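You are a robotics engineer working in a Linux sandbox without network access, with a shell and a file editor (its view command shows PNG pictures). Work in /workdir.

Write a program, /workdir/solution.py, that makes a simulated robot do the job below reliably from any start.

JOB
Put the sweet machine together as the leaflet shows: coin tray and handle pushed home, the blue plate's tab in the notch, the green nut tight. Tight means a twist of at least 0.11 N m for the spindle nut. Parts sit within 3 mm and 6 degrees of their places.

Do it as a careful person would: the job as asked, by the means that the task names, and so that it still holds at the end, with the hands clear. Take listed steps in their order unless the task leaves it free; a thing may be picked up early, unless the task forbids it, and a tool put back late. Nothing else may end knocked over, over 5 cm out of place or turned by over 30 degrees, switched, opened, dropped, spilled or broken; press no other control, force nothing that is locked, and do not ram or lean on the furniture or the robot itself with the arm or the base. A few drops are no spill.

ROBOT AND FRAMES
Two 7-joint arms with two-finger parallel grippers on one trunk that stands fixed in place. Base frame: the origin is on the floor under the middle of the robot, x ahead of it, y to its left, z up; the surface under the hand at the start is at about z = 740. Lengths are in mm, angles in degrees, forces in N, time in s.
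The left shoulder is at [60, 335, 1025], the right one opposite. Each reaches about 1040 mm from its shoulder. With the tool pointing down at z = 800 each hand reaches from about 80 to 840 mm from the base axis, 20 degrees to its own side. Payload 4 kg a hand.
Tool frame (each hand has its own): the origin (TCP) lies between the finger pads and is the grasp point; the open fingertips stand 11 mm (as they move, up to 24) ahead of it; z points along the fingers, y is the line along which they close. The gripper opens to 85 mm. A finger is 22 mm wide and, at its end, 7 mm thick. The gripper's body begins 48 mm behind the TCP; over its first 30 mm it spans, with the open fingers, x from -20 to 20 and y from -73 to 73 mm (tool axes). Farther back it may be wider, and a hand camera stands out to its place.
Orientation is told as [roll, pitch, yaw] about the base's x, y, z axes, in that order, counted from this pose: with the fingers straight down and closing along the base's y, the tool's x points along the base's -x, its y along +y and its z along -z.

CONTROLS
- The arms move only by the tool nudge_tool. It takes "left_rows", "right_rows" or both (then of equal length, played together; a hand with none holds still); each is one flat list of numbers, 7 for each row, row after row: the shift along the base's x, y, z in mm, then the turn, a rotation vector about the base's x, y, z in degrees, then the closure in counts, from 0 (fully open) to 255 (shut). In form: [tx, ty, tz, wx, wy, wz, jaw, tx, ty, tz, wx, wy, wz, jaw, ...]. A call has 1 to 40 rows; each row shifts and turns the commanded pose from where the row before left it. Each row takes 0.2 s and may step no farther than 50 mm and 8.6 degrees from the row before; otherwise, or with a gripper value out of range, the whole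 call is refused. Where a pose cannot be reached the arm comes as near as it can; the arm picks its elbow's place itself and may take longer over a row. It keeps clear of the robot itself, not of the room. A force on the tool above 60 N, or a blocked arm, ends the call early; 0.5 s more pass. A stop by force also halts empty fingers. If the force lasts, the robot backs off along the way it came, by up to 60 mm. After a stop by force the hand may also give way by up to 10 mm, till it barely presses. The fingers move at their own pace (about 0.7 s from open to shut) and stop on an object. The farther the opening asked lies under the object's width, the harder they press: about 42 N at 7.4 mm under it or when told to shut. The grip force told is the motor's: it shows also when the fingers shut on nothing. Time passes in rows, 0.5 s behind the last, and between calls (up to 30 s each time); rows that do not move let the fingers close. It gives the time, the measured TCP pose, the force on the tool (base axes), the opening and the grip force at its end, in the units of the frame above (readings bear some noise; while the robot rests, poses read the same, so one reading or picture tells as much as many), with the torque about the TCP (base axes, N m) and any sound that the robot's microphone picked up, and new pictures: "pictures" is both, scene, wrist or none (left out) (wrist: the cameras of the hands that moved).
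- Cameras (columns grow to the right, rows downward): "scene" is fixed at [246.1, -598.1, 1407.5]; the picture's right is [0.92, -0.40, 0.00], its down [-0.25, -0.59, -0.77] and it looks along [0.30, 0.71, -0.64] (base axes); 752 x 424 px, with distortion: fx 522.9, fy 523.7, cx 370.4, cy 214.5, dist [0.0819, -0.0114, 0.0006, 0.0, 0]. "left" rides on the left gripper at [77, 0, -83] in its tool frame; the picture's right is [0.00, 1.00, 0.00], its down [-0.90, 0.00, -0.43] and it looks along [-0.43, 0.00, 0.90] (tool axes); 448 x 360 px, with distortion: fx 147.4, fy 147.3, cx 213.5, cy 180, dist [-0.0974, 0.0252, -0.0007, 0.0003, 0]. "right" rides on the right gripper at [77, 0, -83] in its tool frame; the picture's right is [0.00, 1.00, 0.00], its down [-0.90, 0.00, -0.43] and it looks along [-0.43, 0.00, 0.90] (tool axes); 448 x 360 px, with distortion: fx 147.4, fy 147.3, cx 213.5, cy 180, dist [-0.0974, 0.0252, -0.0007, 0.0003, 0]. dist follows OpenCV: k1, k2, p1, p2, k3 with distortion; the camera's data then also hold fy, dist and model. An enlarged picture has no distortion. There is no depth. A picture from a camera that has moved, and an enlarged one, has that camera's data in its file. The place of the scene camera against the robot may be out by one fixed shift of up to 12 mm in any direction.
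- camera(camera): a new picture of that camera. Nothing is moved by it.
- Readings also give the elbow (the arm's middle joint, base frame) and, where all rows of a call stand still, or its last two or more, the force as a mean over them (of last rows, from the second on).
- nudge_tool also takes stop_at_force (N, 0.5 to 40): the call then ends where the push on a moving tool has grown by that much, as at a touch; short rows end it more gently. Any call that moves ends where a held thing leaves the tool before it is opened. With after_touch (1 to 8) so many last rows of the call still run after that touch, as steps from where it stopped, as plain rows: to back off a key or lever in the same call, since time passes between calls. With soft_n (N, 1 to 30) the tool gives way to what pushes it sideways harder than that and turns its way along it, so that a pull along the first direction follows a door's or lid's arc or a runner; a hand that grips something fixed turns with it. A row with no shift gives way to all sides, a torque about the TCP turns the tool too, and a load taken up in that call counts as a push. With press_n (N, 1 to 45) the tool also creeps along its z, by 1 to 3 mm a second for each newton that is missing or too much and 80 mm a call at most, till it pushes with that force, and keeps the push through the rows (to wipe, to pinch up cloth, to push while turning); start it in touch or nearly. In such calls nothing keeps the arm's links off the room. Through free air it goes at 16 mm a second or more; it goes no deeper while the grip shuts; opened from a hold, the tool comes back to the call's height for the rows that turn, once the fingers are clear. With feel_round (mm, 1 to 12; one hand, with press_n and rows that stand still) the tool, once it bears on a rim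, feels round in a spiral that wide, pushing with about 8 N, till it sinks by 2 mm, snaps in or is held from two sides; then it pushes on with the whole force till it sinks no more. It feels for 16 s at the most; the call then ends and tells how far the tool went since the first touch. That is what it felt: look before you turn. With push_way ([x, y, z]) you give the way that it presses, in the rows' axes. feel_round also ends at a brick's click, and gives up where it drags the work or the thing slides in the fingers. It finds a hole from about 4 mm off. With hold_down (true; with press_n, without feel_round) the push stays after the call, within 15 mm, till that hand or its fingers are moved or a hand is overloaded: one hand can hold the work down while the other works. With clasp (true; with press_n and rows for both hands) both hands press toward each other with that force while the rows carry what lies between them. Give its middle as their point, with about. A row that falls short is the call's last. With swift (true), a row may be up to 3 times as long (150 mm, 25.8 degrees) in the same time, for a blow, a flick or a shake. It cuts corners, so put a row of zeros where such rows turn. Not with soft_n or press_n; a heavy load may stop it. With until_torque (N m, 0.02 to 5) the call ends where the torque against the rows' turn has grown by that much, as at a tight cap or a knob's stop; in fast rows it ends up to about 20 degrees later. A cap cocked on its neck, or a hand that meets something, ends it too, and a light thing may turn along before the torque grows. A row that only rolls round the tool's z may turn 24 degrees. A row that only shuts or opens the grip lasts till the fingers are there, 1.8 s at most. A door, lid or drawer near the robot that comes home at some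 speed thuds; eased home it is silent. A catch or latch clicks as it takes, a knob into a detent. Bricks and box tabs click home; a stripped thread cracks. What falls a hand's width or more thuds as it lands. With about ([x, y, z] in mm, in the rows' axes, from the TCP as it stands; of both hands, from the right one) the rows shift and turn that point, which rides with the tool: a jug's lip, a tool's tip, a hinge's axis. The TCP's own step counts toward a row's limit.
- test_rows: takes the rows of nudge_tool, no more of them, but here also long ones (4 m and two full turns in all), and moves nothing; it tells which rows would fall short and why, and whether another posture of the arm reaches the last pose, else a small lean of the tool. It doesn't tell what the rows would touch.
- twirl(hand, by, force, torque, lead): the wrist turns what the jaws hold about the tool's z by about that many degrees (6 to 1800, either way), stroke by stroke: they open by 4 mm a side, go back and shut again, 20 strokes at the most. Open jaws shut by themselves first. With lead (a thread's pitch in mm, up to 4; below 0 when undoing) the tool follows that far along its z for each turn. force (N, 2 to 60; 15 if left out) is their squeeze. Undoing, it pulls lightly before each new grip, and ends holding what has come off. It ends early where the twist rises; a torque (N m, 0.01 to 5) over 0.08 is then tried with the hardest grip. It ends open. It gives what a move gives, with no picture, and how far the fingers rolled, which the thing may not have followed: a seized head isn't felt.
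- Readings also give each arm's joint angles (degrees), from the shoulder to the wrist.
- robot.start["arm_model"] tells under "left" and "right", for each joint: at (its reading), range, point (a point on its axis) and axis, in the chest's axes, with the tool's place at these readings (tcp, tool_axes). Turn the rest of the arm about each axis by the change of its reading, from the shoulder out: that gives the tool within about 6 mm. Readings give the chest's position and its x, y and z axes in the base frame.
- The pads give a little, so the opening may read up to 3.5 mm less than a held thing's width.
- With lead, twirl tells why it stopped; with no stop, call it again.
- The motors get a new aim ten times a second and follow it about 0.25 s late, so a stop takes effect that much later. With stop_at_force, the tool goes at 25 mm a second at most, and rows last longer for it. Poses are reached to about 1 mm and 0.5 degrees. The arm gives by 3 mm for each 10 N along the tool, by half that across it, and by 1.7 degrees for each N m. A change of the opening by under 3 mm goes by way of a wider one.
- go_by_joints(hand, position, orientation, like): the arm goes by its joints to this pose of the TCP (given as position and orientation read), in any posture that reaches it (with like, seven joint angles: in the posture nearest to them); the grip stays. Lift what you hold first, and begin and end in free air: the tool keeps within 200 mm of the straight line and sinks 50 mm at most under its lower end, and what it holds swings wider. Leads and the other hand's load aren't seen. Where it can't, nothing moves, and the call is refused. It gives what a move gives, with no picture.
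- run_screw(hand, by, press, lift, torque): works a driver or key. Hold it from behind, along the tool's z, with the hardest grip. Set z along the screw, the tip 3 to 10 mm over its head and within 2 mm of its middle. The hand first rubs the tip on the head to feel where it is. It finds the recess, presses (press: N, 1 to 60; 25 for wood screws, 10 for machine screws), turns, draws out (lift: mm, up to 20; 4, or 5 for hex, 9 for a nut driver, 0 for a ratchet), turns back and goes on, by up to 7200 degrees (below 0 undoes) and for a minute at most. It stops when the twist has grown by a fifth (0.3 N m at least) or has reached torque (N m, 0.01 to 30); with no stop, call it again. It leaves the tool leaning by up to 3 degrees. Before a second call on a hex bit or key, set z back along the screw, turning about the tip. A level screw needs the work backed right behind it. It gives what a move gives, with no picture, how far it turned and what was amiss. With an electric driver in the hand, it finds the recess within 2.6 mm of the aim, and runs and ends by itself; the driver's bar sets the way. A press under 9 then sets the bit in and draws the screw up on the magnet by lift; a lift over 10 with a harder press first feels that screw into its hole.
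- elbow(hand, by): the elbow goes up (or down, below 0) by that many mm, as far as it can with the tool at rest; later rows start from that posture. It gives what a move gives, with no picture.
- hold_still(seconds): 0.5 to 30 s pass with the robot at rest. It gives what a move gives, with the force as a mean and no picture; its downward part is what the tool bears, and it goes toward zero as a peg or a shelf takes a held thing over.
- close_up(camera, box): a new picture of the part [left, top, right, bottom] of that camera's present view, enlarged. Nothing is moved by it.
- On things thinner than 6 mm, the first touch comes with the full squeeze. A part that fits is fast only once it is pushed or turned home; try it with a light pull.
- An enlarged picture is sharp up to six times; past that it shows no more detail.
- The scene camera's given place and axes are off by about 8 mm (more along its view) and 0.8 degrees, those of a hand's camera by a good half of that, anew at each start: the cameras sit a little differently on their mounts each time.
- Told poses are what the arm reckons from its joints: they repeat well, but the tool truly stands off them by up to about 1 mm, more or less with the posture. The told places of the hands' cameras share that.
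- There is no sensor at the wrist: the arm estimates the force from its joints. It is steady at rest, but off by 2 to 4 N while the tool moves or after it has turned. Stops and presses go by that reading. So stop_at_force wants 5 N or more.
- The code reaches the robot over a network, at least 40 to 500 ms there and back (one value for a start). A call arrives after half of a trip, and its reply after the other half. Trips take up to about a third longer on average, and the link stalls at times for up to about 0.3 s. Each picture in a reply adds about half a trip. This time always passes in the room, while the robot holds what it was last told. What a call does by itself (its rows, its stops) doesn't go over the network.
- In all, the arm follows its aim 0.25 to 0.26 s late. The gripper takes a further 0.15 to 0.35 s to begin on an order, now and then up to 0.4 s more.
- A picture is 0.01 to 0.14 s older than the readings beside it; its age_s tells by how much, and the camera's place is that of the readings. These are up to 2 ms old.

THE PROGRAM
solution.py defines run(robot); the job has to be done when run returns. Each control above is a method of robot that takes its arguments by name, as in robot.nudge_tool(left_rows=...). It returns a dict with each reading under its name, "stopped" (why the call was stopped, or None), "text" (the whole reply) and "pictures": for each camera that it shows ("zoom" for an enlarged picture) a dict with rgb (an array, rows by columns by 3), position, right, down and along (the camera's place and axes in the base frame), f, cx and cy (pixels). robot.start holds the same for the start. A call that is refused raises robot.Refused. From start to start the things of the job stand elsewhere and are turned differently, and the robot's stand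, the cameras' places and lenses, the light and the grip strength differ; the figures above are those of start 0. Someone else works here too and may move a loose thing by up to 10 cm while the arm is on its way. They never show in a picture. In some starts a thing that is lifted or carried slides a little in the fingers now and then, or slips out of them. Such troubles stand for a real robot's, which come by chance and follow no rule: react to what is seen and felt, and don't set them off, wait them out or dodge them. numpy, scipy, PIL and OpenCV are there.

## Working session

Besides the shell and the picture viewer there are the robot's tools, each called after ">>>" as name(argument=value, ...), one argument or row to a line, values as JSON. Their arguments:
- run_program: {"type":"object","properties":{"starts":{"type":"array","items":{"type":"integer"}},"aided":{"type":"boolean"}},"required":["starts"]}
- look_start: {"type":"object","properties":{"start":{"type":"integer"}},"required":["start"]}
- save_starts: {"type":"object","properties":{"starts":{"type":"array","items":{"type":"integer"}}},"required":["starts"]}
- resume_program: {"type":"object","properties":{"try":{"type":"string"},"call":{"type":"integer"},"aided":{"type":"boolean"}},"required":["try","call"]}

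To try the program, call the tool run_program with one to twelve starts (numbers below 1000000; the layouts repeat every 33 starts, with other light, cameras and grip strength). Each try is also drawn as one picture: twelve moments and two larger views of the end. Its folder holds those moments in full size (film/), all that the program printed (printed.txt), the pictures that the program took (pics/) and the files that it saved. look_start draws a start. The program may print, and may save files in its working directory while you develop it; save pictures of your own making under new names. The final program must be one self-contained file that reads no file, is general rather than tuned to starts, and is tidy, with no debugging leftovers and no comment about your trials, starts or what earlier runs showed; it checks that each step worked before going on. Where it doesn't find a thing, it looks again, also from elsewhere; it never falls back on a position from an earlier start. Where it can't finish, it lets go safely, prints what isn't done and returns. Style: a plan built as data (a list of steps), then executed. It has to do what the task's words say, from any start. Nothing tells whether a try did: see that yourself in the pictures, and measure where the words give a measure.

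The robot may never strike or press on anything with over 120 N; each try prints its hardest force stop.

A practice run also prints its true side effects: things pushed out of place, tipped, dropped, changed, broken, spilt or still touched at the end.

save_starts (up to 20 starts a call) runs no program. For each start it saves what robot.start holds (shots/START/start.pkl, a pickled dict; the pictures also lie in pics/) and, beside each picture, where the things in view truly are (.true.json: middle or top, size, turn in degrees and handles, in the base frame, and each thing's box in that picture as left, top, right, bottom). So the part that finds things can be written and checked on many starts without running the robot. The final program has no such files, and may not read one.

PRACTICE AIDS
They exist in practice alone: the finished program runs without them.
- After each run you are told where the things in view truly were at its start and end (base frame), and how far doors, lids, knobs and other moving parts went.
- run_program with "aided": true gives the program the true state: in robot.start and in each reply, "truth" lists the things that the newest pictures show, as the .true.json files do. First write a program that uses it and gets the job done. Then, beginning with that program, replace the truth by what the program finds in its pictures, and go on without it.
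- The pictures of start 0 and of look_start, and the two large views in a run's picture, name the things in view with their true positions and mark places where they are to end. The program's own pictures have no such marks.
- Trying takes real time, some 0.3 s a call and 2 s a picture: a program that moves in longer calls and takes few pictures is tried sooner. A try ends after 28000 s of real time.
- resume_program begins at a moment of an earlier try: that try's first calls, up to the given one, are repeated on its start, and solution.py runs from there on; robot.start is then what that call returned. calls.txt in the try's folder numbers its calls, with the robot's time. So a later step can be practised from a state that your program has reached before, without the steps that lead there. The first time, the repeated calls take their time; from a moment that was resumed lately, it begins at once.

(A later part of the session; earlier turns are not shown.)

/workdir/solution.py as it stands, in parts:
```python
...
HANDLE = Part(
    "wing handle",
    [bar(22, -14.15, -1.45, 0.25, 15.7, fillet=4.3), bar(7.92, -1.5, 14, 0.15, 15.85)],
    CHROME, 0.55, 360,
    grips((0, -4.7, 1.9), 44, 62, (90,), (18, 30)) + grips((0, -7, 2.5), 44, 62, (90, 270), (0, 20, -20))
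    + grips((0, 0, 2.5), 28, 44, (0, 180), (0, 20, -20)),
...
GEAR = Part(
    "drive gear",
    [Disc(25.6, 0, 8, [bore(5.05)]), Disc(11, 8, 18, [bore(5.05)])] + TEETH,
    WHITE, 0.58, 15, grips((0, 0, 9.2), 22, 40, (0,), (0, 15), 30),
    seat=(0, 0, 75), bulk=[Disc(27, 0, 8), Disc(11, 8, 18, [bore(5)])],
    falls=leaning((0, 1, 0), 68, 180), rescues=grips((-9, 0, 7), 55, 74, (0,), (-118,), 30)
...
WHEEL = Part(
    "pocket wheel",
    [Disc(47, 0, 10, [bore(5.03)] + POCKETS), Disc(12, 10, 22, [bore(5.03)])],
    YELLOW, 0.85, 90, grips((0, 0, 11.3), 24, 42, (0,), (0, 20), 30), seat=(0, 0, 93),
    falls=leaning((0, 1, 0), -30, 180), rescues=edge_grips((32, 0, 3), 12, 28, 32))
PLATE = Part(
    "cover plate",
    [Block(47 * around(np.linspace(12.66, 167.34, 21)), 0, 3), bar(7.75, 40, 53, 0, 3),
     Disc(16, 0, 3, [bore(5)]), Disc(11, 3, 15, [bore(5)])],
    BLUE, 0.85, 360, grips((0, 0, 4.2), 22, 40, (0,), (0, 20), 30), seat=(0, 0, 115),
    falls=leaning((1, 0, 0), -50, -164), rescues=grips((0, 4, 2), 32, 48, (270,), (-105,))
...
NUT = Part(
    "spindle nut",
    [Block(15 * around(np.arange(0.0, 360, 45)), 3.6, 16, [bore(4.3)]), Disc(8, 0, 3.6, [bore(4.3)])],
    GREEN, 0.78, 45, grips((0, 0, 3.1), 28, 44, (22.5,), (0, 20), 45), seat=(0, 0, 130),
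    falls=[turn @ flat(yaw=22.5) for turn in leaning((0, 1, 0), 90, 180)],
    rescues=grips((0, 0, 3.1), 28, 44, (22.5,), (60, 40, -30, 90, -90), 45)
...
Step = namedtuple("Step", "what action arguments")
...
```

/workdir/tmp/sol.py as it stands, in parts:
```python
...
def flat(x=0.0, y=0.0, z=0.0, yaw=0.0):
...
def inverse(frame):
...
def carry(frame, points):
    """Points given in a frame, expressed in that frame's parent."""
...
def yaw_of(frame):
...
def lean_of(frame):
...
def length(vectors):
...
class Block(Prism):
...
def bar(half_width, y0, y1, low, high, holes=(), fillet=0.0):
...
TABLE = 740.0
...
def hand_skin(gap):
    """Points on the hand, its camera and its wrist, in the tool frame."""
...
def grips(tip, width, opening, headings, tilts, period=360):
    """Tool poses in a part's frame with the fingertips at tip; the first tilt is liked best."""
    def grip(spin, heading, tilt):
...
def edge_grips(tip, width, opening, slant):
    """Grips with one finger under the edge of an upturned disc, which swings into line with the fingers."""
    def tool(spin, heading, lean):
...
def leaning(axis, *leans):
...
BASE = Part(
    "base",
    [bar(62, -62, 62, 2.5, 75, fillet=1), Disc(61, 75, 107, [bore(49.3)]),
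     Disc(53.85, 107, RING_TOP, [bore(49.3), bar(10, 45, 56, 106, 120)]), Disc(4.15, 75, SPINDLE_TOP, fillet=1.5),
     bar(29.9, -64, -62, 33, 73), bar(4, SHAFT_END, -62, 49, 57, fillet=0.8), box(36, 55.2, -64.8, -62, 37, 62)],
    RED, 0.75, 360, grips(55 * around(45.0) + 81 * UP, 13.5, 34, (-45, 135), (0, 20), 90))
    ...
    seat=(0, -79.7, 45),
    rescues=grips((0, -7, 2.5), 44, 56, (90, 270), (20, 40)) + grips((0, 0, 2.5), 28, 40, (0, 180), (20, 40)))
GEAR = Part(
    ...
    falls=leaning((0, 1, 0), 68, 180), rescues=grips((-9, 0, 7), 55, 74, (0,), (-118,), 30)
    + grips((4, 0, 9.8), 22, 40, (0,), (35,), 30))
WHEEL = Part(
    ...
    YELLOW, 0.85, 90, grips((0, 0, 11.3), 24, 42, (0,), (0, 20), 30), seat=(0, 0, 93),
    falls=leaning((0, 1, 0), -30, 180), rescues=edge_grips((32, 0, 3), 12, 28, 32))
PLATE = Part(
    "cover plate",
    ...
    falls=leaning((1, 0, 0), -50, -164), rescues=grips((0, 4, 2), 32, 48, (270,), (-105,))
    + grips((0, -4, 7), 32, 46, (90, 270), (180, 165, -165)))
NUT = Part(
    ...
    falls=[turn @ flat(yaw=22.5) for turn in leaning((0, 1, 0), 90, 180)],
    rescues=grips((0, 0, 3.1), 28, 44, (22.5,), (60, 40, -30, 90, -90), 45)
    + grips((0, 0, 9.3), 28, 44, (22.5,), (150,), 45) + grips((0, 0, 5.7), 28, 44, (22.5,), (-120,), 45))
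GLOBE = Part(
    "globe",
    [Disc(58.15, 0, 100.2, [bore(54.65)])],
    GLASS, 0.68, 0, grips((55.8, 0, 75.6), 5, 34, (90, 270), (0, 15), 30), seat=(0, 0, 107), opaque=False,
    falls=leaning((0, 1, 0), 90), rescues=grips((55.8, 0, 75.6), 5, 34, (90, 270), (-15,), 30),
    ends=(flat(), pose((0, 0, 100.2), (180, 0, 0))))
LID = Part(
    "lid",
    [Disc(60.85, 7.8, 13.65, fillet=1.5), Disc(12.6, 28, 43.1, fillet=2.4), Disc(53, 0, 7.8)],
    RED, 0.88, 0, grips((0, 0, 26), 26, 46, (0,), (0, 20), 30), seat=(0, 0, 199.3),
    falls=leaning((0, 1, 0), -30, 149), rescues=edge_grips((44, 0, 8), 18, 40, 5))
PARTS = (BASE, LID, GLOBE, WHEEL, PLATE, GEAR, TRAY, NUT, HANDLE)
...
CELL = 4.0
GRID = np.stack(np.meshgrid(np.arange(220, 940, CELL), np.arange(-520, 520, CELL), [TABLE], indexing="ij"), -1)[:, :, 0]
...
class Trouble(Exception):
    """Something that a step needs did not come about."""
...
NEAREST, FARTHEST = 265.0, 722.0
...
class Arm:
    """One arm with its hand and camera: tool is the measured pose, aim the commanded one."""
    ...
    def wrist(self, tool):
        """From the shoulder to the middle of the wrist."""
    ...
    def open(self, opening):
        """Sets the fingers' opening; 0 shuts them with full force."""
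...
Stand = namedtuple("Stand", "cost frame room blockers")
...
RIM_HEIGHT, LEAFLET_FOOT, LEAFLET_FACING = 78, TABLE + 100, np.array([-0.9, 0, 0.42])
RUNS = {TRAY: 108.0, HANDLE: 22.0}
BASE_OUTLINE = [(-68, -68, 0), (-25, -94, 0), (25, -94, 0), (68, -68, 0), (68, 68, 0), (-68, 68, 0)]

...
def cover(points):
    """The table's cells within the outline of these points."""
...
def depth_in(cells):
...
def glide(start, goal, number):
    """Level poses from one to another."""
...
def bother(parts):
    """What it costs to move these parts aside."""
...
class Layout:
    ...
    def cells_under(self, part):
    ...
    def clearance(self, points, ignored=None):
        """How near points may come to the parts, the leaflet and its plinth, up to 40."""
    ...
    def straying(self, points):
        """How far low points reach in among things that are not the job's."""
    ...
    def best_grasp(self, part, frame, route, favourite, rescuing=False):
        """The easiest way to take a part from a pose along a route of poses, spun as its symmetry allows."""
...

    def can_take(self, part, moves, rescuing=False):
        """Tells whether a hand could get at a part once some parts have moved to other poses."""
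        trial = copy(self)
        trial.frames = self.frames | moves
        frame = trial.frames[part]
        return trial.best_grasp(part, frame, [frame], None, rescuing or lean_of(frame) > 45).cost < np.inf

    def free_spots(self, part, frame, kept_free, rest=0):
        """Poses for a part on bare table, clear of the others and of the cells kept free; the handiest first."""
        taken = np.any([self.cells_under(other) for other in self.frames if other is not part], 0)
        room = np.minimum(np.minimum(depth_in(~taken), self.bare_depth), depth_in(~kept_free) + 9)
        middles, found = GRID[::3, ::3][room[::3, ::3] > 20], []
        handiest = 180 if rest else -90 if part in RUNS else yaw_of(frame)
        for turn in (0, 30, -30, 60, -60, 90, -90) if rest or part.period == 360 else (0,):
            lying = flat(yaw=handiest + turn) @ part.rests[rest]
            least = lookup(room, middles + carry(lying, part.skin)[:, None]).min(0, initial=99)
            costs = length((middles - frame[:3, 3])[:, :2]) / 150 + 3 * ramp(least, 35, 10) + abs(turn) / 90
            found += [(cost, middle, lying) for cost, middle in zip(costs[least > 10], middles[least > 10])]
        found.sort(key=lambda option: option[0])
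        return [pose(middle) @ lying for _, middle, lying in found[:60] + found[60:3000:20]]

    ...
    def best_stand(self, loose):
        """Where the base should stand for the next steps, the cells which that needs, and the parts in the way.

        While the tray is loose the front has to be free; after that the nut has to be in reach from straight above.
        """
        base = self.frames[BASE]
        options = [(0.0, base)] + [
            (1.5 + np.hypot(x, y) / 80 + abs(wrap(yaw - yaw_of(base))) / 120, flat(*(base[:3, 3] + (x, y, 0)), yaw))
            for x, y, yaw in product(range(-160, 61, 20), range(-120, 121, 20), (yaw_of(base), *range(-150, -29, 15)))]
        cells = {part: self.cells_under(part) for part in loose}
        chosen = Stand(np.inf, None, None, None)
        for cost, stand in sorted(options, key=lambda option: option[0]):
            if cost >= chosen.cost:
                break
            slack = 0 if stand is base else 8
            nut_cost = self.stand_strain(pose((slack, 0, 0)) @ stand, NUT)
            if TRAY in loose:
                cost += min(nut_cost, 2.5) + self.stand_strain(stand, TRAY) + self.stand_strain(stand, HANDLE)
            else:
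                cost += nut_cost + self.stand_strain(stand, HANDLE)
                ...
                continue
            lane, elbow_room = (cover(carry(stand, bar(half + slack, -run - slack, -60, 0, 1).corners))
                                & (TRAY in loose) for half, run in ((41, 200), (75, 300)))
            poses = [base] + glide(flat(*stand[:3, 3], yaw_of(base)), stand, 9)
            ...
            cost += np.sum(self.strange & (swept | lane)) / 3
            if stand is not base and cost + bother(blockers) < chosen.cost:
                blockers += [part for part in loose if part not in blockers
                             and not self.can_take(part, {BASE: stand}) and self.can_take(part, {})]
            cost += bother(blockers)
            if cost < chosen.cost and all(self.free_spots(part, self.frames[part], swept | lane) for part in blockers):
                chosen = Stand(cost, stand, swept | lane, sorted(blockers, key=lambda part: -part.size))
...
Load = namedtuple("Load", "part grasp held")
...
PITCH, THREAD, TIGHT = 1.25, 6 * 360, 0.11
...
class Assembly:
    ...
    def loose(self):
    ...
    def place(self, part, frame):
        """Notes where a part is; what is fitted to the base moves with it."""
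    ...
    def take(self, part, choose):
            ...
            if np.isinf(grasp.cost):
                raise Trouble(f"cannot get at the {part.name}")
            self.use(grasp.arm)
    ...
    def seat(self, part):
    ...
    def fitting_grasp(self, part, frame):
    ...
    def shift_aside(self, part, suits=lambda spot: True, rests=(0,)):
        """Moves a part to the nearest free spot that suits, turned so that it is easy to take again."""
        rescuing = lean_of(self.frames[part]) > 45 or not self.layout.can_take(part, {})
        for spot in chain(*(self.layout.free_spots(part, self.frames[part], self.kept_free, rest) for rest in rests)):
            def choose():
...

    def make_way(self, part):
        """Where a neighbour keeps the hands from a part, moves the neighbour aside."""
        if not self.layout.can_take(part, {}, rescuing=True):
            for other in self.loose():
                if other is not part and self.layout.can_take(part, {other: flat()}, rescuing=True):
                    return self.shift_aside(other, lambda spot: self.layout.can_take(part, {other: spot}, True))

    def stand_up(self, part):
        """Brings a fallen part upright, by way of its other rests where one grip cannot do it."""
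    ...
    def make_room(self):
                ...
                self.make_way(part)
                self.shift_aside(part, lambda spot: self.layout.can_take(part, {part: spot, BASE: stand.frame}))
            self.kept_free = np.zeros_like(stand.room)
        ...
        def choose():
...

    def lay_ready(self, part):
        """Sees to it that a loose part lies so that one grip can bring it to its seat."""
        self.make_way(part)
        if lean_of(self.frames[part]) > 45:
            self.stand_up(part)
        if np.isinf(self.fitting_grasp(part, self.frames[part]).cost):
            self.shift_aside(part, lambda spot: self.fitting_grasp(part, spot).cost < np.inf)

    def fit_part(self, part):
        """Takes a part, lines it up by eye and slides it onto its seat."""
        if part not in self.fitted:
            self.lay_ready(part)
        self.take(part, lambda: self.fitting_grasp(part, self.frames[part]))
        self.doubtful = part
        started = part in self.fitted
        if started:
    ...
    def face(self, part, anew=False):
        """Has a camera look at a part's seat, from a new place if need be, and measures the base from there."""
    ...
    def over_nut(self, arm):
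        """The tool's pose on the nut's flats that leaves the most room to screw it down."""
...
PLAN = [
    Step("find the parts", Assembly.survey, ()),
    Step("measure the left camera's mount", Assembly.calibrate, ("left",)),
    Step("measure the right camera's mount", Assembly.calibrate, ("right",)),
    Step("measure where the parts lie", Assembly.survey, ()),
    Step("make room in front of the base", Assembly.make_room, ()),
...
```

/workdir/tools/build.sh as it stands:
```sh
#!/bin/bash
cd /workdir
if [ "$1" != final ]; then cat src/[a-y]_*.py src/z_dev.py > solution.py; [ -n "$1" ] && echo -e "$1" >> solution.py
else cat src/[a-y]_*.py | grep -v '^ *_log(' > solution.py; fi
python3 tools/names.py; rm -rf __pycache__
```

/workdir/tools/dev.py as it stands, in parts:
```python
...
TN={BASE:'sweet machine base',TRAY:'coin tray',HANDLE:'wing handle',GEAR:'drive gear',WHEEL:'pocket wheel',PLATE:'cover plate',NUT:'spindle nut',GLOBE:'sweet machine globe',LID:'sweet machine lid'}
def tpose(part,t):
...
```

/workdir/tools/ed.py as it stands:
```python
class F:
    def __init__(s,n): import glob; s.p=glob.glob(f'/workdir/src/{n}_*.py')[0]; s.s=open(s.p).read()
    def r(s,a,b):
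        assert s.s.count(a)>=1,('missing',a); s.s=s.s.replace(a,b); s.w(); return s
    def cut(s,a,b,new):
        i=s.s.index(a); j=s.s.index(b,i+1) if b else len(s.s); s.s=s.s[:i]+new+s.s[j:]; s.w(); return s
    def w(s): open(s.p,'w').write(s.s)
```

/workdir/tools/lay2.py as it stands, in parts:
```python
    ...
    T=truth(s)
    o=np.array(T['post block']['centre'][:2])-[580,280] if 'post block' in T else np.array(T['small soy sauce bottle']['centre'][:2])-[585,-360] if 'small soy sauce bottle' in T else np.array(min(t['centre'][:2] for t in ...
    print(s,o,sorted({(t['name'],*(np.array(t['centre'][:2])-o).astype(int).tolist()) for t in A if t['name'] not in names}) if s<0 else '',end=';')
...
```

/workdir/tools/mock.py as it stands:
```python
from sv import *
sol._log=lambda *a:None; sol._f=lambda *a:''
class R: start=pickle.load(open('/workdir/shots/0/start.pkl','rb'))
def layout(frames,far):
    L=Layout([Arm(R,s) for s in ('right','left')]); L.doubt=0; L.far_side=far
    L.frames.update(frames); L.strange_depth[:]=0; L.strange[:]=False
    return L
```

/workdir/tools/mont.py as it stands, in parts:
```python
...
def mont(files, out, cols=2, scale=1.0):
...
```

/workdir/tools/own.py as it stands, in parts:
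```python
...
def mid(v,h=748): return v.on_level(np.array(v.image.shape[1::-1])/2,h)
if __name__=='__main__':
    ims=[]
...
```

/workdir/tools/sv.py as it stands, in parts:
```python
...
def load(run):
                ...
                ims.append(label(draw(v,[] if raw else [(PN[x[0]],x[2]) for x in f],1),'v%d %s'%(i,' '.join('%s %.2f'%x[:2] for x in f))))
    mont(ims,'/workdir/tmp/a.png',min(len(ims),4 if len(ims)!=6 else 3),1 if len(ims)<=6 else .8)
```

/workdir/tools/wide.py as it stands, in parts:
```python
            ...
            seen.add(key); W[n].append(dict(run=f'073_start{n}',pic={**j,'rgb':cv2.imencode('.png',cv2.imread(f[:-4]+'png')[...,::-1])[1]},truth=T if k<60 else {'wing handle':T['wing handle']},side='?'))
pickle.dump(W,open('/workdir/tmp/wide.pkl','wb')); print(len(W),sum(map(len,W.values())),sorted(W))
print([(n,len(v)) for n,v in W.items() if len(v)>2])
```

```bash
cd /workdir/tools; cat moved.py | head -50; head -5 near.py stray.py lay2.py; nproc; free -g | head -2
```

```text
# things that moved without having been held
from sv import *
for r in sorted(sum([glob.glob(f'/workdir/runs/{a}*/views.pkl') for a in sys.argv[1:]],[])):
    V=pickle.load(open(r,'rb'))['views']; last={}; held=set()
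    for i,d in enumerate(V):
        if d['load']: held.add(d['load'][0])
        for k,t in d['truth'].items():
            if any(k.endswith(n) for n in PN) and k in last and length(np.array(t['centre'])-last[k]['centre'])>4 and not any(h in k for h in held):
                print(r.split('/')[3],'v%d t%.0f'%(i,d['t']),k,last[k]['centre'],last[k]['yaw'],'->',t['centre'],t['yaw'],t['tilt'],'tool',np.round(V[i-1]['tool'][:3,3]),np.round(d['tool'][:3,3]))
            last[k]=t
==> near.py <==
# near.py: share of random places close to the base from which a part can be taken
import sys; sys.path.insert(0,'/workdir/tools')
from sv import *
from multiprocessing import Pool
class A(Arm):

==> stray.py <==
from sv import *
for run in sorted(sum([glob.glob(f'/workdir/runs/{r}*/views.pkl') for r in sys.argv[1:]],[])):
    D=pickle.load(open(run,'rb')); L=Layout([]); L.bare_depth,L.strange_depth,L.strange=D['maps']
    s=[(L.straying(carry(raised(d['tool'],-55),hand_skin(round(d['gap'])))),180-lean_of(d['tool']),d['fits'][0][0]) for d in D['views'] if d['fits'] and d['tool'][2,3]<960]
    print(run.split('/')[3][-8:],'%.0f t%.0f %s'%max(s),end=' | ')

==> lay2.py <==
import sys; sys.path.insert(0,'tools')
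from lay import *
import cv2
from mont import mont
ims=[]
2
               total        used        free      shared  buff/cache   available
Mem:               3           0           3           0           0           3
```

```bash
cd /workdir/tools; cat > /tmp/w.py <<'E'
from sv import *
W=pickle.load(open('/workdir/tmp/wide.pkl','rb'))
ims=[]
LAY={}
for s in range(30):
    t={}
    for k in sorted(W):
        if k%33==s:
            for w in W[k][:2]:
                for n,v in w['truth'].items(): t.setdefault(n,v)
    LAY[s]=t
    im=np.full((150,190,3),255,np.uint8)
    f=lambda P:np.int32(np.c_[95-P[:,1]/4.5,(900-P[:,0])/4.5]*16)
    for p,c in zip(PARTS,[(0,0,200),(100,100,255),(200,200,200),(0,200,230),(255,0,0),(150,150,0),(0,0,0),(0,180,0),(255,0,255)]):
        if TN[p] in t: cv2.fillConvexPoly(im,cv2.convexHull(f(carry(tpose(p,t[TN[p]]),p.skin))),c,cv2.LINE_AA,4)
        else: print(s,'no',p.name)
    b=t.get('post block')
    if b:
        x,y,_=b['centre']; cv2.polylines(im,[f(np.array([(x-280,y-50),(x+170,y-50),(x+170,y-550),(x-280,y-550)]))],True,(0,0,0),1,cv2.LINE_AA,4)
    cv2.putText(im,str(s),(2,12),0,.4,(0,0,0)); ims.append(im)
pickle.dump(LAY,open('/workdir/tmp/layouts.pkl','wb'))
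mont(ims,'/workdir/tmp/a.png',6,1)
E
PYTHONPATH=.:$PYTHONPATH python3 /tmp/w.py | cut -c1-200 | head -60
```

```text
(no output)
```

View /workdir/tmp/a.png

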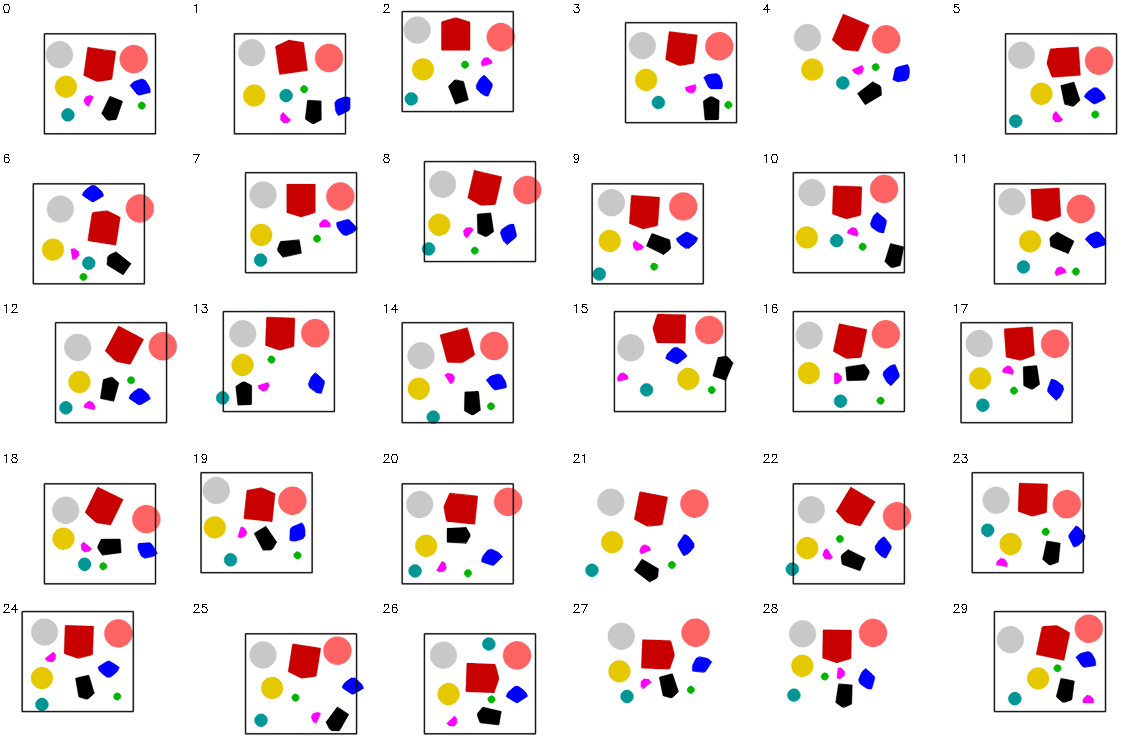

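```bash
cd /workdir/tools; cat > dry.py <<'E'
# dry.py first last : planning-only runs on synthetic layouts (negative seeds: the known layouts)
import os; os.environ['OMP_NUM_THREADS']='1'; os.environ['OPENBLAS_NUM_THREADS']='1'
from mock import *
from multiprocessing import Pool
from scipy.spatial import cKDTree
cv2.setNumThreads(1)
LAY=pickle.load(open('/workdir/tmp/layouts.pkl','rb'))
KN=[(np.array(t['post block']['centre'][:2])-(580,280),{p:tpose(p,t[TN[p]]) for p in PARTS},s) for s,t in LAY.items() if 'post block' in t]
def foot(p,F): return cover(carry(F,p.skin))
def synth(seed):
    if seed<0: o,fr,s=KN[-seed-1]; return o,dict(fr)
    g=np.random.default_rng(seed); o=np.array([g.choice([0,50,100]),g.choice([-50,0,50,100])])
    while True:
        fr={}; taken=np.zeros(GRID.shape[:2],bool)
        for p in PARTS:
            room=depth_in(~taken)
            for k in range(300):
                o2,f2,_=KN[g.integers(len(KN))]; xy=f2[p][:2,3]-o2+g.normal(0,20,2); yaw=yaw_of(f2[p])+g.normal(0,10)
                if g.random()<.25: yaw=g.uniform(-180,180)
                if p is BASE and g.random()<.25: xy[0]=g.uniform(520,620)
                if p not in(BASE,LID,GLOBE) and (k>3 or g.random()<.2): xy=np.array([g.uniform(320,720),g.uniform(-260,230)])
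                F=flat(*(xy+o),TABLE,yaw); P=carry(F,p.skin)[:,:2]-o
                if P[:,0].min()>305 and P[:,0].max()<738 and P[:,1].min()>-315 and P[:,1].max()<(255 if P[:,0].max()<410 else 228) and room[foot(p,F)].min()>=16:
                    fr[p]=F; taken|=foot(p,F); break
            else: break
        else: return o,fr
class Dry(Assembly):
    def __init__(s,o,fr):
        super().__init__(R); s.frames.update(fr); L=s.layout; L.doubt=0; s.o=o; s.acts=[]; s.arm=s.arms['left']
        L.far_side=748+o[0] if o[0]<100 else L.far_side; s.survey()
    def survey(s):
        L=s.layout; x,y=np.moveaxis(GRID[...,:2]-s.o,-1,0); skins=[carry(F,p.skin) for p,F in s.frames.items()]
        free=(x>296)&(x<748)&(y>-266)&(y<345)&~((x>497)&(x<720)&(y>238))&(np.hypot(x-435,y-250)>22)&(np.hypot(x-400,y-310)>22)
        free|=(depth_in(~np.any([cover(P) for P in skins],0))<10)&(x<748)
        if L.work_area is None: L.work_area=cover(np.vstack(skins+[a.shoulder for a in L.arms]))
        outside=depth_in(~L.work_area); L.strange=depth_in(~free)>CELL; L.bare_depth=depth_in(free&(outside<45))
        L.strange_depth=depth_in(~(L.work_area|free))+0.3*outside
    def use(s,arm): s.arm=arm
    def travel(s,g): pass
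    def measure(s,*a,**k): return 0
    def checked(s,*a): pass
    def take(s,part,choose):
        g=choose()
        if np.isinf(g.cost): raise Trouble('cannot get at '+part.name)
        s.arm=g.arm; s.load=Load(part,g,inverse(g.grip.hold)); s.arm.aim=s.arm.tool=s.frames[part]@g.grip.tool
        P=carry(s.arm.tool,hand_skin(g.grip.opening)); f=P-(748+s.o[0],0,LEAFLET_FOOT); c=min(s.layout.clearance(P,part),np.maximum(-f[:,0],f@LEAFLET_FACING).min())
        Q=P[P[:,2]<935]-(*s.o,0); post=min(np.abs(Q[:,:2]-q).max(1).min() for q in ((540,280),(620,280)))-8
        if c<4: s.acts.append('TIGHT(%s %.0f)'%(part.name[-5:],c))
        if post<10: s.acts.append('POST(%s %.0f)'%(part.name[-5:],post))
    def lift(s): del s.frames[s.load.part]
    def put_down(s,spot): s.frames[s.load.part]=spot; s.acts.append(s.load.part.name.split()[-1]); s.load=None
    def let_go(s): s.place(s.load.part,s.arm.tool@s.load.held); s.load=None; s.acts.append('drag')
    def fit_part(s,part):
        s.lay_ready(part); s.take(part,lambda:s.fitting_grasp(part,s.frames[part])); s.load=None
        s.frames[part]=s.seat(part); s.fitted.append(part)
        if part in RUNS: s.face(part)
    def keep_home(s,part,*a): s.face(part)
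    def tighten(s):
        d=min(length(a.wrist(s.over_nut(a))) for a in s.arms.values())
        if d>FARTHEST: raise Trouble('nut out of reach')
def _follow(self,path,**k): self.aim=self.tool=path[-1]
Arm.follow=_follow
def go(seed):
    t=time.time(); o,fr=synth(seed); job=Dry(o,fr); msg='ok'
    for st in PLAN[4:-1]:
        try: getattr(job,st.action.__name__)(*st.arguments)
        except Trouble as e: msg='FAIL %s: %s'%(st.what[:24],e); break
    return seed,msg,job.acts,time.time()-t,o,{p.name:F for p,F in fr.items()},{p.name:F for p,F in job.frames.items()}
def picture(o,fr,t):
    im=np.full((150,170,3),255,np.uint8); f=lambda P:np.int32(np.c_[90-P[:,1]/4.5,(900-P[:,0])/4.5]*16)
    for p,c in zip(PARTS,[(0,0,200),(100,100,255),(200,200,200),(0,200,230),(255,0,0),(150,150,0),(0,0,0),(0,180,0),(255,0,255)]):
        if p.name in fr: cv2.fillConvexPoly(im,cv2.convexHull(f(carry(fr[p.name],p.skin))),c,cv2.LINE_AA,4)
    cv2.polylines(im,[f(o+np.array([(300,230),(750,230),(750,-270),(300,-270)]))],True,(0,0,0),1,cv2.LINE_AA,4)
    cv2.putText(im,t,(2,12),0,.4,(0,0,0)); return im
if __name__=='__main__':
    seeds=[s for a in sys.argv[1:] for s in (range(*map(int,a.split(':'))) if ':' in a else [int(a)])]
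    with Pool(2) as P: res=P.map(go,seeds,1)
    ims=[]
    for s,m,a,t,o,f0,f1 in res:
        if m!='ok' or 'POST' in str(a) or len(seeds)<12: print(s,o,m,' '.join(a),'%.0fs'%t)
        if m!='ok': ims+=[picture(o,f0,str(s)),picture(o,f1,'end')]
    mv=[length((r[5]['base']-r[6]['base'])[:3,3]) for r in res]
    print('failed',len(ims)//2,'of',len(res),'tight',sum('TIGHT' in str(r[2]) for r in res),'moves %.2f'%np.mean([len(r[2]) for r in res]),'time %.1f'%np.mean([r[3] for r in res]),'base moved max %.0f'%max(mv))
    if ims: mont(ims[:36],'/workdir/tmp/a.png',min(6,len(ims)),1)
E
time python3 dry.py -26:0 2>&1 | tail -20; time timeout 500 python3 dry.py 0:100 2>&1 | tail -40 | cut -c1-200
```

```text
-25 [0. 0.] FAIL put the drive gear on th: no room to move the drive gear to drag 6s
failed 1 of 26 tight 1 moves 1.73 time 3.3 base moved max 122
15 [100  50] FAIL push the coin tray home: no room to move the coin tray to gear drag wheel 7s
46 [ 50 100] FAIL push the wing handle hom: no room to move the wing handle to drag globe tray 8s
75 [ 50 -50] FAIL put the nut on the spind: no room to move the spindle nut to drag 8s
91 [100   0] FAIL put the drive gear on th: no room to move the drive gear to drag 3s
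failed 4 of 100 tight 11 moves 1.93 time 3.9 base moved max 108
real	0m43.766s
user	1m25.367s
sys	0m0.304s

real	3m14.267s
user	6m17.060s
sys	0m0.500s
```

View /workdir/tmp/a.png

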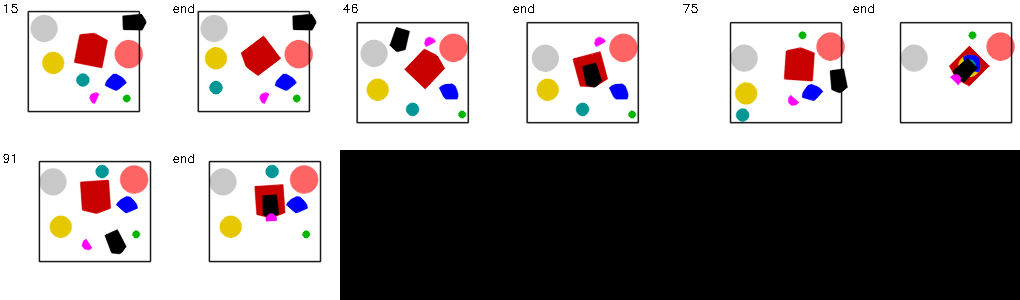

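```bash
cd /workdir/tools && cat > /tmp/e.py <<'E'
from ed import F
b=F('b')
b.r('''    + grips((4, 0, 9.8), 22, 40, (0,), (35,), 30))''','''    + grips((4, 0, 9.8), 22, 40, (0,), (25, 35), 30))''')
b.r('''    falls=leaning((0, 1, 0), -30, 180), rescues=edge_grips((32, 0, 3), 12, 28, 32))''',
'''    falls=leaning((0, 1, 0), -30, 180), rescues=edge_grips((32, 0, 3), 12, 28, 32)
    + grips((4, 0, 11.8), 24, 42, (0,), (32,), 30))''')
b.r('''    + grips((0, -4, 7), 32, 46, (90, 270), (180, 165, -165)))''','''    + grips((0, -4, 7), 32, 46, (90, 270), (180, 165, -165)) + grips((4, 0, 4.8), 22, 40, (0,), (32,), 30))''')
b.r('(60, 40, -30, 90, -90)','(60, 40, 30, -30, 90, -90)')
b.r('''    rescues=grips((0, -7, 2.5), 44, 56, (90, 270), (20, 40)) + grips((0, 0, 2.5), 28, 40, (0, 180), (20, 40)))''',
'''    rescues=grips((0, -7, 2.5), 44, 56, (90, 270), (20, 30, 40)) + grips((0, 0, 2.5), 28, 40, (0, 180), (20, 30, 40)))''')
e=F('e')
e.r('''        cells = {part: self.cells_under(part) for part in loose}
        chosen''','''        cells = {part: self.cells_under(part) for part in loose}
        access = {part: self.access(part, {}) for part in loose}
        chosen''')
e.r('''            if stand is not base and cost + bother(blockers) < chosen.cost:
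                blockers += [part for part in loose if part not in blockers
                             and not self.can_take(part, {BASE: stand}) and self.can_take(part, {})]
''','''            for part in sorted(set(loose) - set(blockers), key=lambda part: (access[part], part.size)):
                if cost + bother(blockers) >= chosen.cost:
                    break
                if not access[part]:
                    alone = {other: AWAY for other in loose if other is not part} | {BASE: stand}
                    cost += 0 if self.access(part, alone, slack / 2) else 12
                elif stand is not base and self.access(part, {BASE: stand}) < access[part]:
                    blockers.append(part)
''')
e.cut('''    def can_take(self, part, moves, rescuing=False):''','''    def free_spots(''','''    def access(self, part, moves, doubt=0.0):
        """How well a hand could get at a part once some parts have moved to other poses."""
        trial = copy(self)
        trial.frames, trial.doubt = self.frames | moves, doubt
        frame = trial.frames[part]
        if trial.best_grasp(part, frame, [frame], None, lean_of(frame) > 45).cost < np.inf:
            return OPEN
        return TIGHT_CORNER if trial.best_grasp(part, frame, [frame], None, True).cost < np.inf else SHUT_IN

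''')
e.r('''BASE_OUTLINE =''','''SHUT_IN, TIGHT_CORNER, OPEN = range(3)
AWAY = flat()
BASE_OUTLINE =''')
e.r('''                if not access[part]:''','''                if access[part] == SHUT_IN:''')
e.r('''cost += 0 if self.access(part, alone, slack / 2) else 12''','''cost += 12 * (self.access(part, alone, slack / 2) == SHUT_IN)''')
f=F('f')
f.r('''or not self.layout.can_take(part, {})
''','''or self.layout.access(part, {}) < OPEN
''')
f.r('''        if not self.layout.can_take(part, {}, rescuing=True):
            for other in self.loose():
                if other is not part and self.layout.can_take(part, {other: flat()}, rescuing=True):
                    return self.shift_aside(other, lambda spot: self.layout.can_take(part, {other: spot}, True))
''','''        if self.layout.access(part, {}) == SHUT_IN:
            for other in self.loose():
                if other is not part and self.layout.access(part, {other: AWAY}) > SHUT_IN:
                    return self.shift_aside(other, lambda spot: self.layout.access(part, {other: spot}) > SHUT_IN)
''')
f.r('''self.layout.can_take(part, {part: spot, BASE: stand.frame}))''','''self.layout.access(part, {part: spot, BASE: stand.frame}) == OPEN)''')
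E
PYTHONPATH=.:$PYTHONPATH python3 /tmp/e.py; grep -n can_take ../src/*.py
python3 - <<'E'
s=open('dry.py').read()
s=s.replace("        else: return o,fr\n","        else:\n            if seed<1000 or any(fr[p][0,3]-o[0]>620 for p in PARTS[3:]): return o,fr\n")
open('dry.py','w').write(s)
E
time python3 dry.py -25 15 46 75 91; time timeout 500 python3 dry.py 1000:1080 2>&1 | tail -40 | cut -c1-200
```

```text
-25 [0. 0.] ok nut drag gear TIGHT( gear 3) 6s
15 [100  50] FAIL make room in front of th: no room to move the coin tray to lid 7s
46 [ 50 100] ok drag globe tray handle 8s
75 [ 50 -50] ok drag 6s
91 [100   0] ok drag TIGHT( gear -3) 3s
failed 1 of 5 tight 2 moves 2.40 time 5.9 base moved max 45
1000 [ 0 50] ok drag tray globe TIGHT(andle 2) POST(andle -5) handle 5s
1005 [ 50 -50] FAIL make room in front of th: no room to move the globe to  6s
1008 [ 50 -50] ok drag tray globe TIGHT(andle 2) POST(andle -6) handle nut 7s
1019 [ 50 -50] FAIL push the wing handle hom: no room to move the wing handle to globe 11s
1033 [ 50 100] ok nut drag POST( tray 8) tray 5s
1036 [50  0] FAIL make room in front of th: no room to move the drive gear to  6s
1043 [100 -50] FAIL make room in front of th: no room to move the coin tray to lid 6s
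1047 [ 0 50] FAIL push the coin tray home: no room to move the coin tray to globe 4s
1050 [50  0] FAIL make room in front of th: no room to move the wing handle to  10s
1059 [50  0] ok drag POST( tray 5) 3s
failed 6 of 80 tight 21 moves 2.35 time 4.8 base moved max 128
real	0m16.108s
user	0m29.766s
sys	0m0.245s

real	3m12.643s
user	6m15.355s
sys	0m0.464s
```

View /workdir/tmp/a.png

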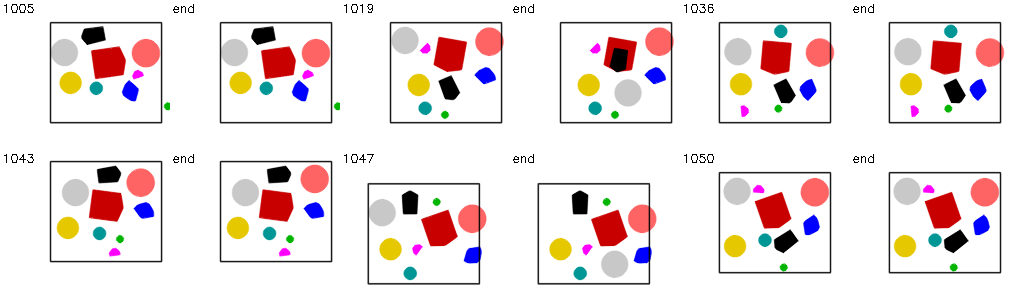

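```bash
cd /workdir/tools && cat > /tmp/e.py <<'E'
from ed import F
e=F('e')
e.cut('''    def access(self, part, moves, doubt=0.0):''','''    def free_spots(''','''    def access(self, part, moves, doubt=0.0):
        """How well a hand could get at a part once some parts have moved to other poses."""
        trial = copy(self)
        trial.frames, trial.doubt = self.frames | moves, doubt
        frame = trial.frames[part]
        for grade, rescuing in ((OPEN, lean_of(frame) > 45), (CORNERED, True)):
            if trial.best_grasp(part, frame, [frame], None, rescuing).cost < 4.5:
                return grade
        return SHUT_IN

    def shuts_in(self, stand, part, doubt=0.0):
        """Tells whether the base, standing so, would by itself keep the hands from a part."""
        alone = {other: AWAY for other in self.frames if other is not part} | {BASE: stand}
        return self.access(part, alone, doubt) == SHUT_IN

''')
e.r('TIGHT_CORNER','CORNERED')
e.cut('''            for part in sorted(set(loose) - set(blockers)''','''            cost += bother(blockers)
''','''            for part in sorted(loose, key=access.get):
                if cost + bother(blockers) >= chosen.cost:
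                    break
                if part in blockers:
                    cost += 12 * (part in shut_in)
                elif access[part] == SHUT_IN:
                    cost += 12 * self.shuts_in(stand, part, slack / 2)
                elif stand is not base and self.access(part, {BASE: stand}) < access[part]:
                    blockers.append(part)
''')
e.r('''        access = {part: self.access(part, {}) for part in loose}
''','''        access = {part: self.access(part, {}) for part in loose}
        shut_in = [part for part in loose if self.shuts_in(base, part)]
''')
e.r('''for turn in (0, 30, -30, 60, -60, 90, -90) if rest''','''for turn in range(-150, 181, 30) if rest''')
e.r('''found[:60] + found[60:3000:20]]''','''found[:60] + found[60:3000:20] + found[3000::200]]''')
f=F('f')
f.r('''        if np.isinf(self.fitting_grasp(part, self.frames[part]).cost):
''','''        if self.layout.access(part, {}) < OPEN:
            self.shift_aside(part, lambda spot: self.layout.access(part, {part: spot}) == OPEN)
        if np.isinf(self.fitting_grasp(part, self.frames[part]).cost):
''')
f.r('''                self.shift_aside(part, lambda spot: self.layout.access(part, {part: spot, BASE: stand.frame}) == OPEN)
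''','''                self.bring_out(part, stand.frame)
''')
f.r('''            self.shift_aside(part, lambda spot: self.layout.access(part, {part: spot}) == OPEN)
''','''            self.bring_out(part, self.frames[BASE])
''')
f.r('''    def make_way(self, part):''','''    def bring_out(self, part, stand):
        """Moves a part to where it lies open to the hands with the base standing so."""
        self.shift_aside(part, lambda spot: self.layout.access(part, {part: spot, BASE: stand}) == OPEN)

    def make_way(self, part):''')
E
PYTHONPATH=.:$PYTHONPATH python3 /tmp/e.py
time timeout 550 python3 dry.py -26:0 15 46 75 91 1000:1080 2>&1 | tail -40 | cut -c1-200
```

```text
15 [100  50] FAIL push the coin tray home: no room to move the coin tray to gear drag wheel 17s
1000 [ 0 50] FAIL push the wing handle hom: no room to move the wing handle to drag tray 56s
1005 [ 50 -50] FAIL push the coin tray home: no room to move the coin tray to gear drag 19s
1010 [100 -50] FAIL push the wing handle hom: no room to move the wing handle to plate drag globe TIGHT(andle -3) handle 15s
1019 [ 50 -50] FAIL push the wing handle hom: no room to move the wing handle to globe handle 12s
1033 [ 50 100] ok nut drag globe tray POST( tray -5) handle 5s
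1043 [100 -50] FAIL push the coin tray home: no room to move the coin tray to nut drag 16s
1047 [ 0 50] FAIL push the coin tray home: no room to move the coin tray to handle drag globe tray 15s
1059 [50  0] ok drag POST( tray 5) 4s
failed 7 of 110 tight 12 moves 2.42 time 7.0 base moved max 122
real	6m27.665s
user	12m43.756s
sys	0m0.773s
```

View /workdir/tmp/a.png

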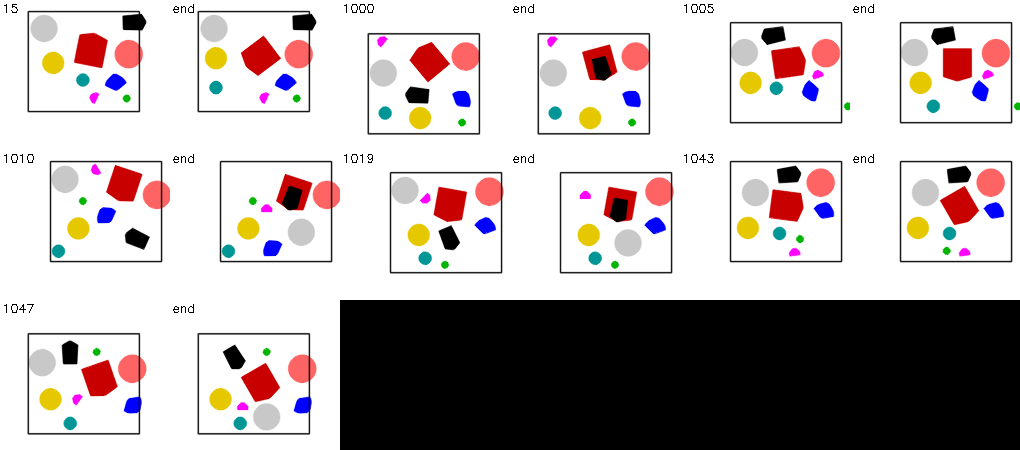

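```bash
cd /workdir/tools && cat > /tmp/e.py <<'E'
from ed import F
F('b').r('''grips((0, 8, 6), 58, 78, (90, 270), (20, 40)),
''','''grips((0, 8, 6), 58, 78, (90, 270), (20, 40))
    + grips((0, -38.7, 6), 22.5, 40, (0, 180), (20, 30, 40)),
''')
e=F('e')
e.r('"cost frame room blockers"','"cost frame barred blockers"')
e.r('''    def free_spots(self, part, frame, kept_free, rest=0):
        """Poses for a part on bare table, clear of the others and of the cells kept free; the handiest first."""''',
'''    def free_spots(self, part, frame, barred, rest=0):
        """Poses for a part on bare table, clear of the others and of the cells barred to it; the handiest first."""''')
e.r('depth_in(~kept_free) + 9','depth_in(~barred[part]) + 9')
e.r('''        """Where the base should stand for the next steps, the cells which that needs, and the parts in the way.
''','''        """Where the base should stand next, the cells that each part then has to keep off, and the parts in the way.
''')
e.cut('''            lane, elbow_room = (''','''            cost += np.sum(self.strange''','''            lane, elbow_room = (cover(carry(stand, bar(half + slack, -run - slack, -60, 0, 1).corners))
                                for half, run in ((41, 200), (75, 300 if TRAY in loose else 200)))
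            poses = [base] + glide(flat(*stand[:3, 3], yaw_of(base)), stand, 9)
            swept = cover(np.vstack([carry(frame, BASE_OUTLINE) for frame in poses])) & (stand is not base)
            needed = swept | (lane & (TRAY in loose))
            barred = dict.fromkeys(PARTS, needed) | {TRAY: swept, GLOBE: swept | elbow_room, LID: swept | elbow_room}
            blockers = [part for part in loose if np.any(cells[part] & barred[part])]
''')
e.r('np.sum(self.strange & (swept | lane)) / 3','np.sum(self.strange & needed) / 3')
e.r('self.free_spots(part, self.frames[part], swept | lane)','self.free_spots(part, self.frames[part], barred)')
e.r('Stand(cost, stand, swept | lane, sorted','Stand(cost, stand, barred, sorted')
f=F('f')
f.r('''self.fitted, self.calibrated, self.kept_free = [], [], ~self.layout.strange''','''self.fitted, self.calibrated, self.barred = [], [], dict.fromkeys(PARTS, ~self.layout.strange)''')
f.r('''            self.kept_free = stand.room
''','''            self.barred = stand.barred
''')
f.r('''            self.kept_free = np.zeros_like(stand.room)
''','')
f.r('self.kept_free','self.barred')
E
PYTHONPATH=.:$PYTHONPATH python3 /tmp/e.py
time timeout 570 python3 dry.py -26:0 15 46 75 91 1000:1080 2>&1 | tail -40 | cut -c1-200
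```

```text
1000 [ 0 50] FAIL push the wing handle hom: no room to move the wing handle to drag tray 79s
1005 [ 50 -50] FAIL push the coin tray home: no room to move the globe to gear drag 7s
1033 [ 50 100] ok nut drag globe tray POST( tray -5) handle 8s
1047 [ 0 50] FAIL push the coin tray home: no room to move the globe to handle drag 14s
1059 [50  0] ok drag POST( tray 5) 5s
failed 3 of 110 tight 14 moves 2.46 time 8.0 base moved max 122
real	7m21.437s
user	14m26.188s
sys	0m1.548s
```

```bash
cd /workdir/tools && python3 - <<'E'
s=open('dry.py').read()
s=s.replace("if post<10: s.acts.append('POST(%s %.0f)'%(part.name[-5:],post))","if post<15 or s.layout.straying(P)>60: s.acts.append('POST(%s %.0f stray %.0f cost %.1f t%.0f %s)'%(part.name[-5:],post,s.layout.straying(P),g.cost,180-lean_of(s.arm.tool),np.round(s.arm.tool[:2,3]-s.o)))")
open('dry.py','w').write(s)
E
time timeout 570 python3 dry.py -26:0 1033 1059 100:160 2>&1 | tail -40 | cut -c1-200
```

```text
-24 [  0. -50.] ok nut tray POST( tray 436 stray 62 cost 5.6 t38 [ 350. -211.]) 3s
1033 [ 50 100] ok nut drag globe tray POST( tray -5 stray 97 cost 6.7 t38 [549. 210.]) handle 8s
1059 [50  0] ok drag POST( tray 5 stray 115 cost 8.5 t38 [441. 229.]) 5s
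105 [ 0 50] ok drag POST( tray 97 stray 136 cost 9.1 t38 [366. 232.]) 5s
132 [100 -50] ok drag POST( tray 402 stray 90 cost 6.9 t38 [ 395. -164.]) 5s
146 [100 100] ok handle tray POST( tray 501 stray 90 cost 6.1 t38 [ 463. -262.]) 5s
failed 0 of 88 tight 7 moves 1.85 time 5.7 base moved max 122
real	4m13.845s
user	8m9.624s
sys	0m1.915s
```

```bash
cd /workdir/tools && cat > /tmp/e.py <<'E'
from ed import F
f=F('f')
f.cut('''    def lay_ready(self, part):''','''    def fit_part(self''','''    def lay_ready(self, part):
        """Sees to it that one grip can bring a loose part to its seat without leaning out over strange things."""
        def is_ready(frame):
            cost, _, grip, _ = self.fitting_grasp(part, frame)
            return cost < np.inf and self.layout.straying(carry(frame @ grip.tool, hand_skin(grip.opening))) < 50

        self.make_way(part)
        if lean_of(self.frames[part]) > 45:
            self.stand_up(part)
        if self.layout.access(part, {}) < OPEN:
            self.bring_out(part, self.frames[BASE])
        if not is_ready(self.frames[part]):
            self.shift_aside(part, is_ready)

''')
E
PYTHONPATH=.:$PYTHONPATH python3 /tmp/e.py
time timeout 570 python3 dry.py -26:0 1033 1059 105 132 146 160:250 2>&1 | tail -40 | cut -c1-200
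```

```text
239 [100 -50] ok drag TIGHT(andle 4) POST(e nut 2 stray 10 cost 1.9 t20 [551. 202.]) globe 4s
248 [50 50] ok globe POST(andle -6 stray 87 cost 7.5 t0 [581. 201.]) handle 3s
failed 0 of 121 tight 4 moves 1.81 time 5.5 base moved max 141
real	5m31.932s
user	10m51.251s
sys	0m1.854s
```

```bash
cd /workdir; tools/build.sh; cat >> solution.py <<'E'
def _try(job, part, tilt):
    g, r = part.grips, part.rescues
    sel = [x for x in r if abs(180 - lean_of(x.tool) - tilt) < 1 and (part is not TRAY or x.width < 30 and x.width > 20)]
    part.grips, part.rescues = sel, []
    start = job.frames[part][:3, 3]
    job.barred = dict.fromkeys(PARTS, np.zeros(GRID.shape[:2], bool))
    try:
        if job.layout.best_grasp(part, job.frames[part], [job.frames[part]], None).cost < 6:
            job.shift_aside(part, lambda s: length(s[:3, 3] - start) > 25); print('moved', part.name, tilt)
    finally: part.grips, part.rescues = g, r
PLAN = PLAN[:4] + [Step('try', _try, a) for a in ((TRAY, 20), (TRAY, 40), (TRAY, 30), (WHEEL, 32), (PLATE, 32), (GEAR, 25), (NUT, 30), (HANDLE, 30))]
E
awk 'length>120' src/[a-y]*.py
```

```text
        _log('GENUINE %.2f' % score, score and '%.1f %.2f' % (length(carry(again, part.middle) - carry(frame, part.middle)), gleam(view, again)))
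```

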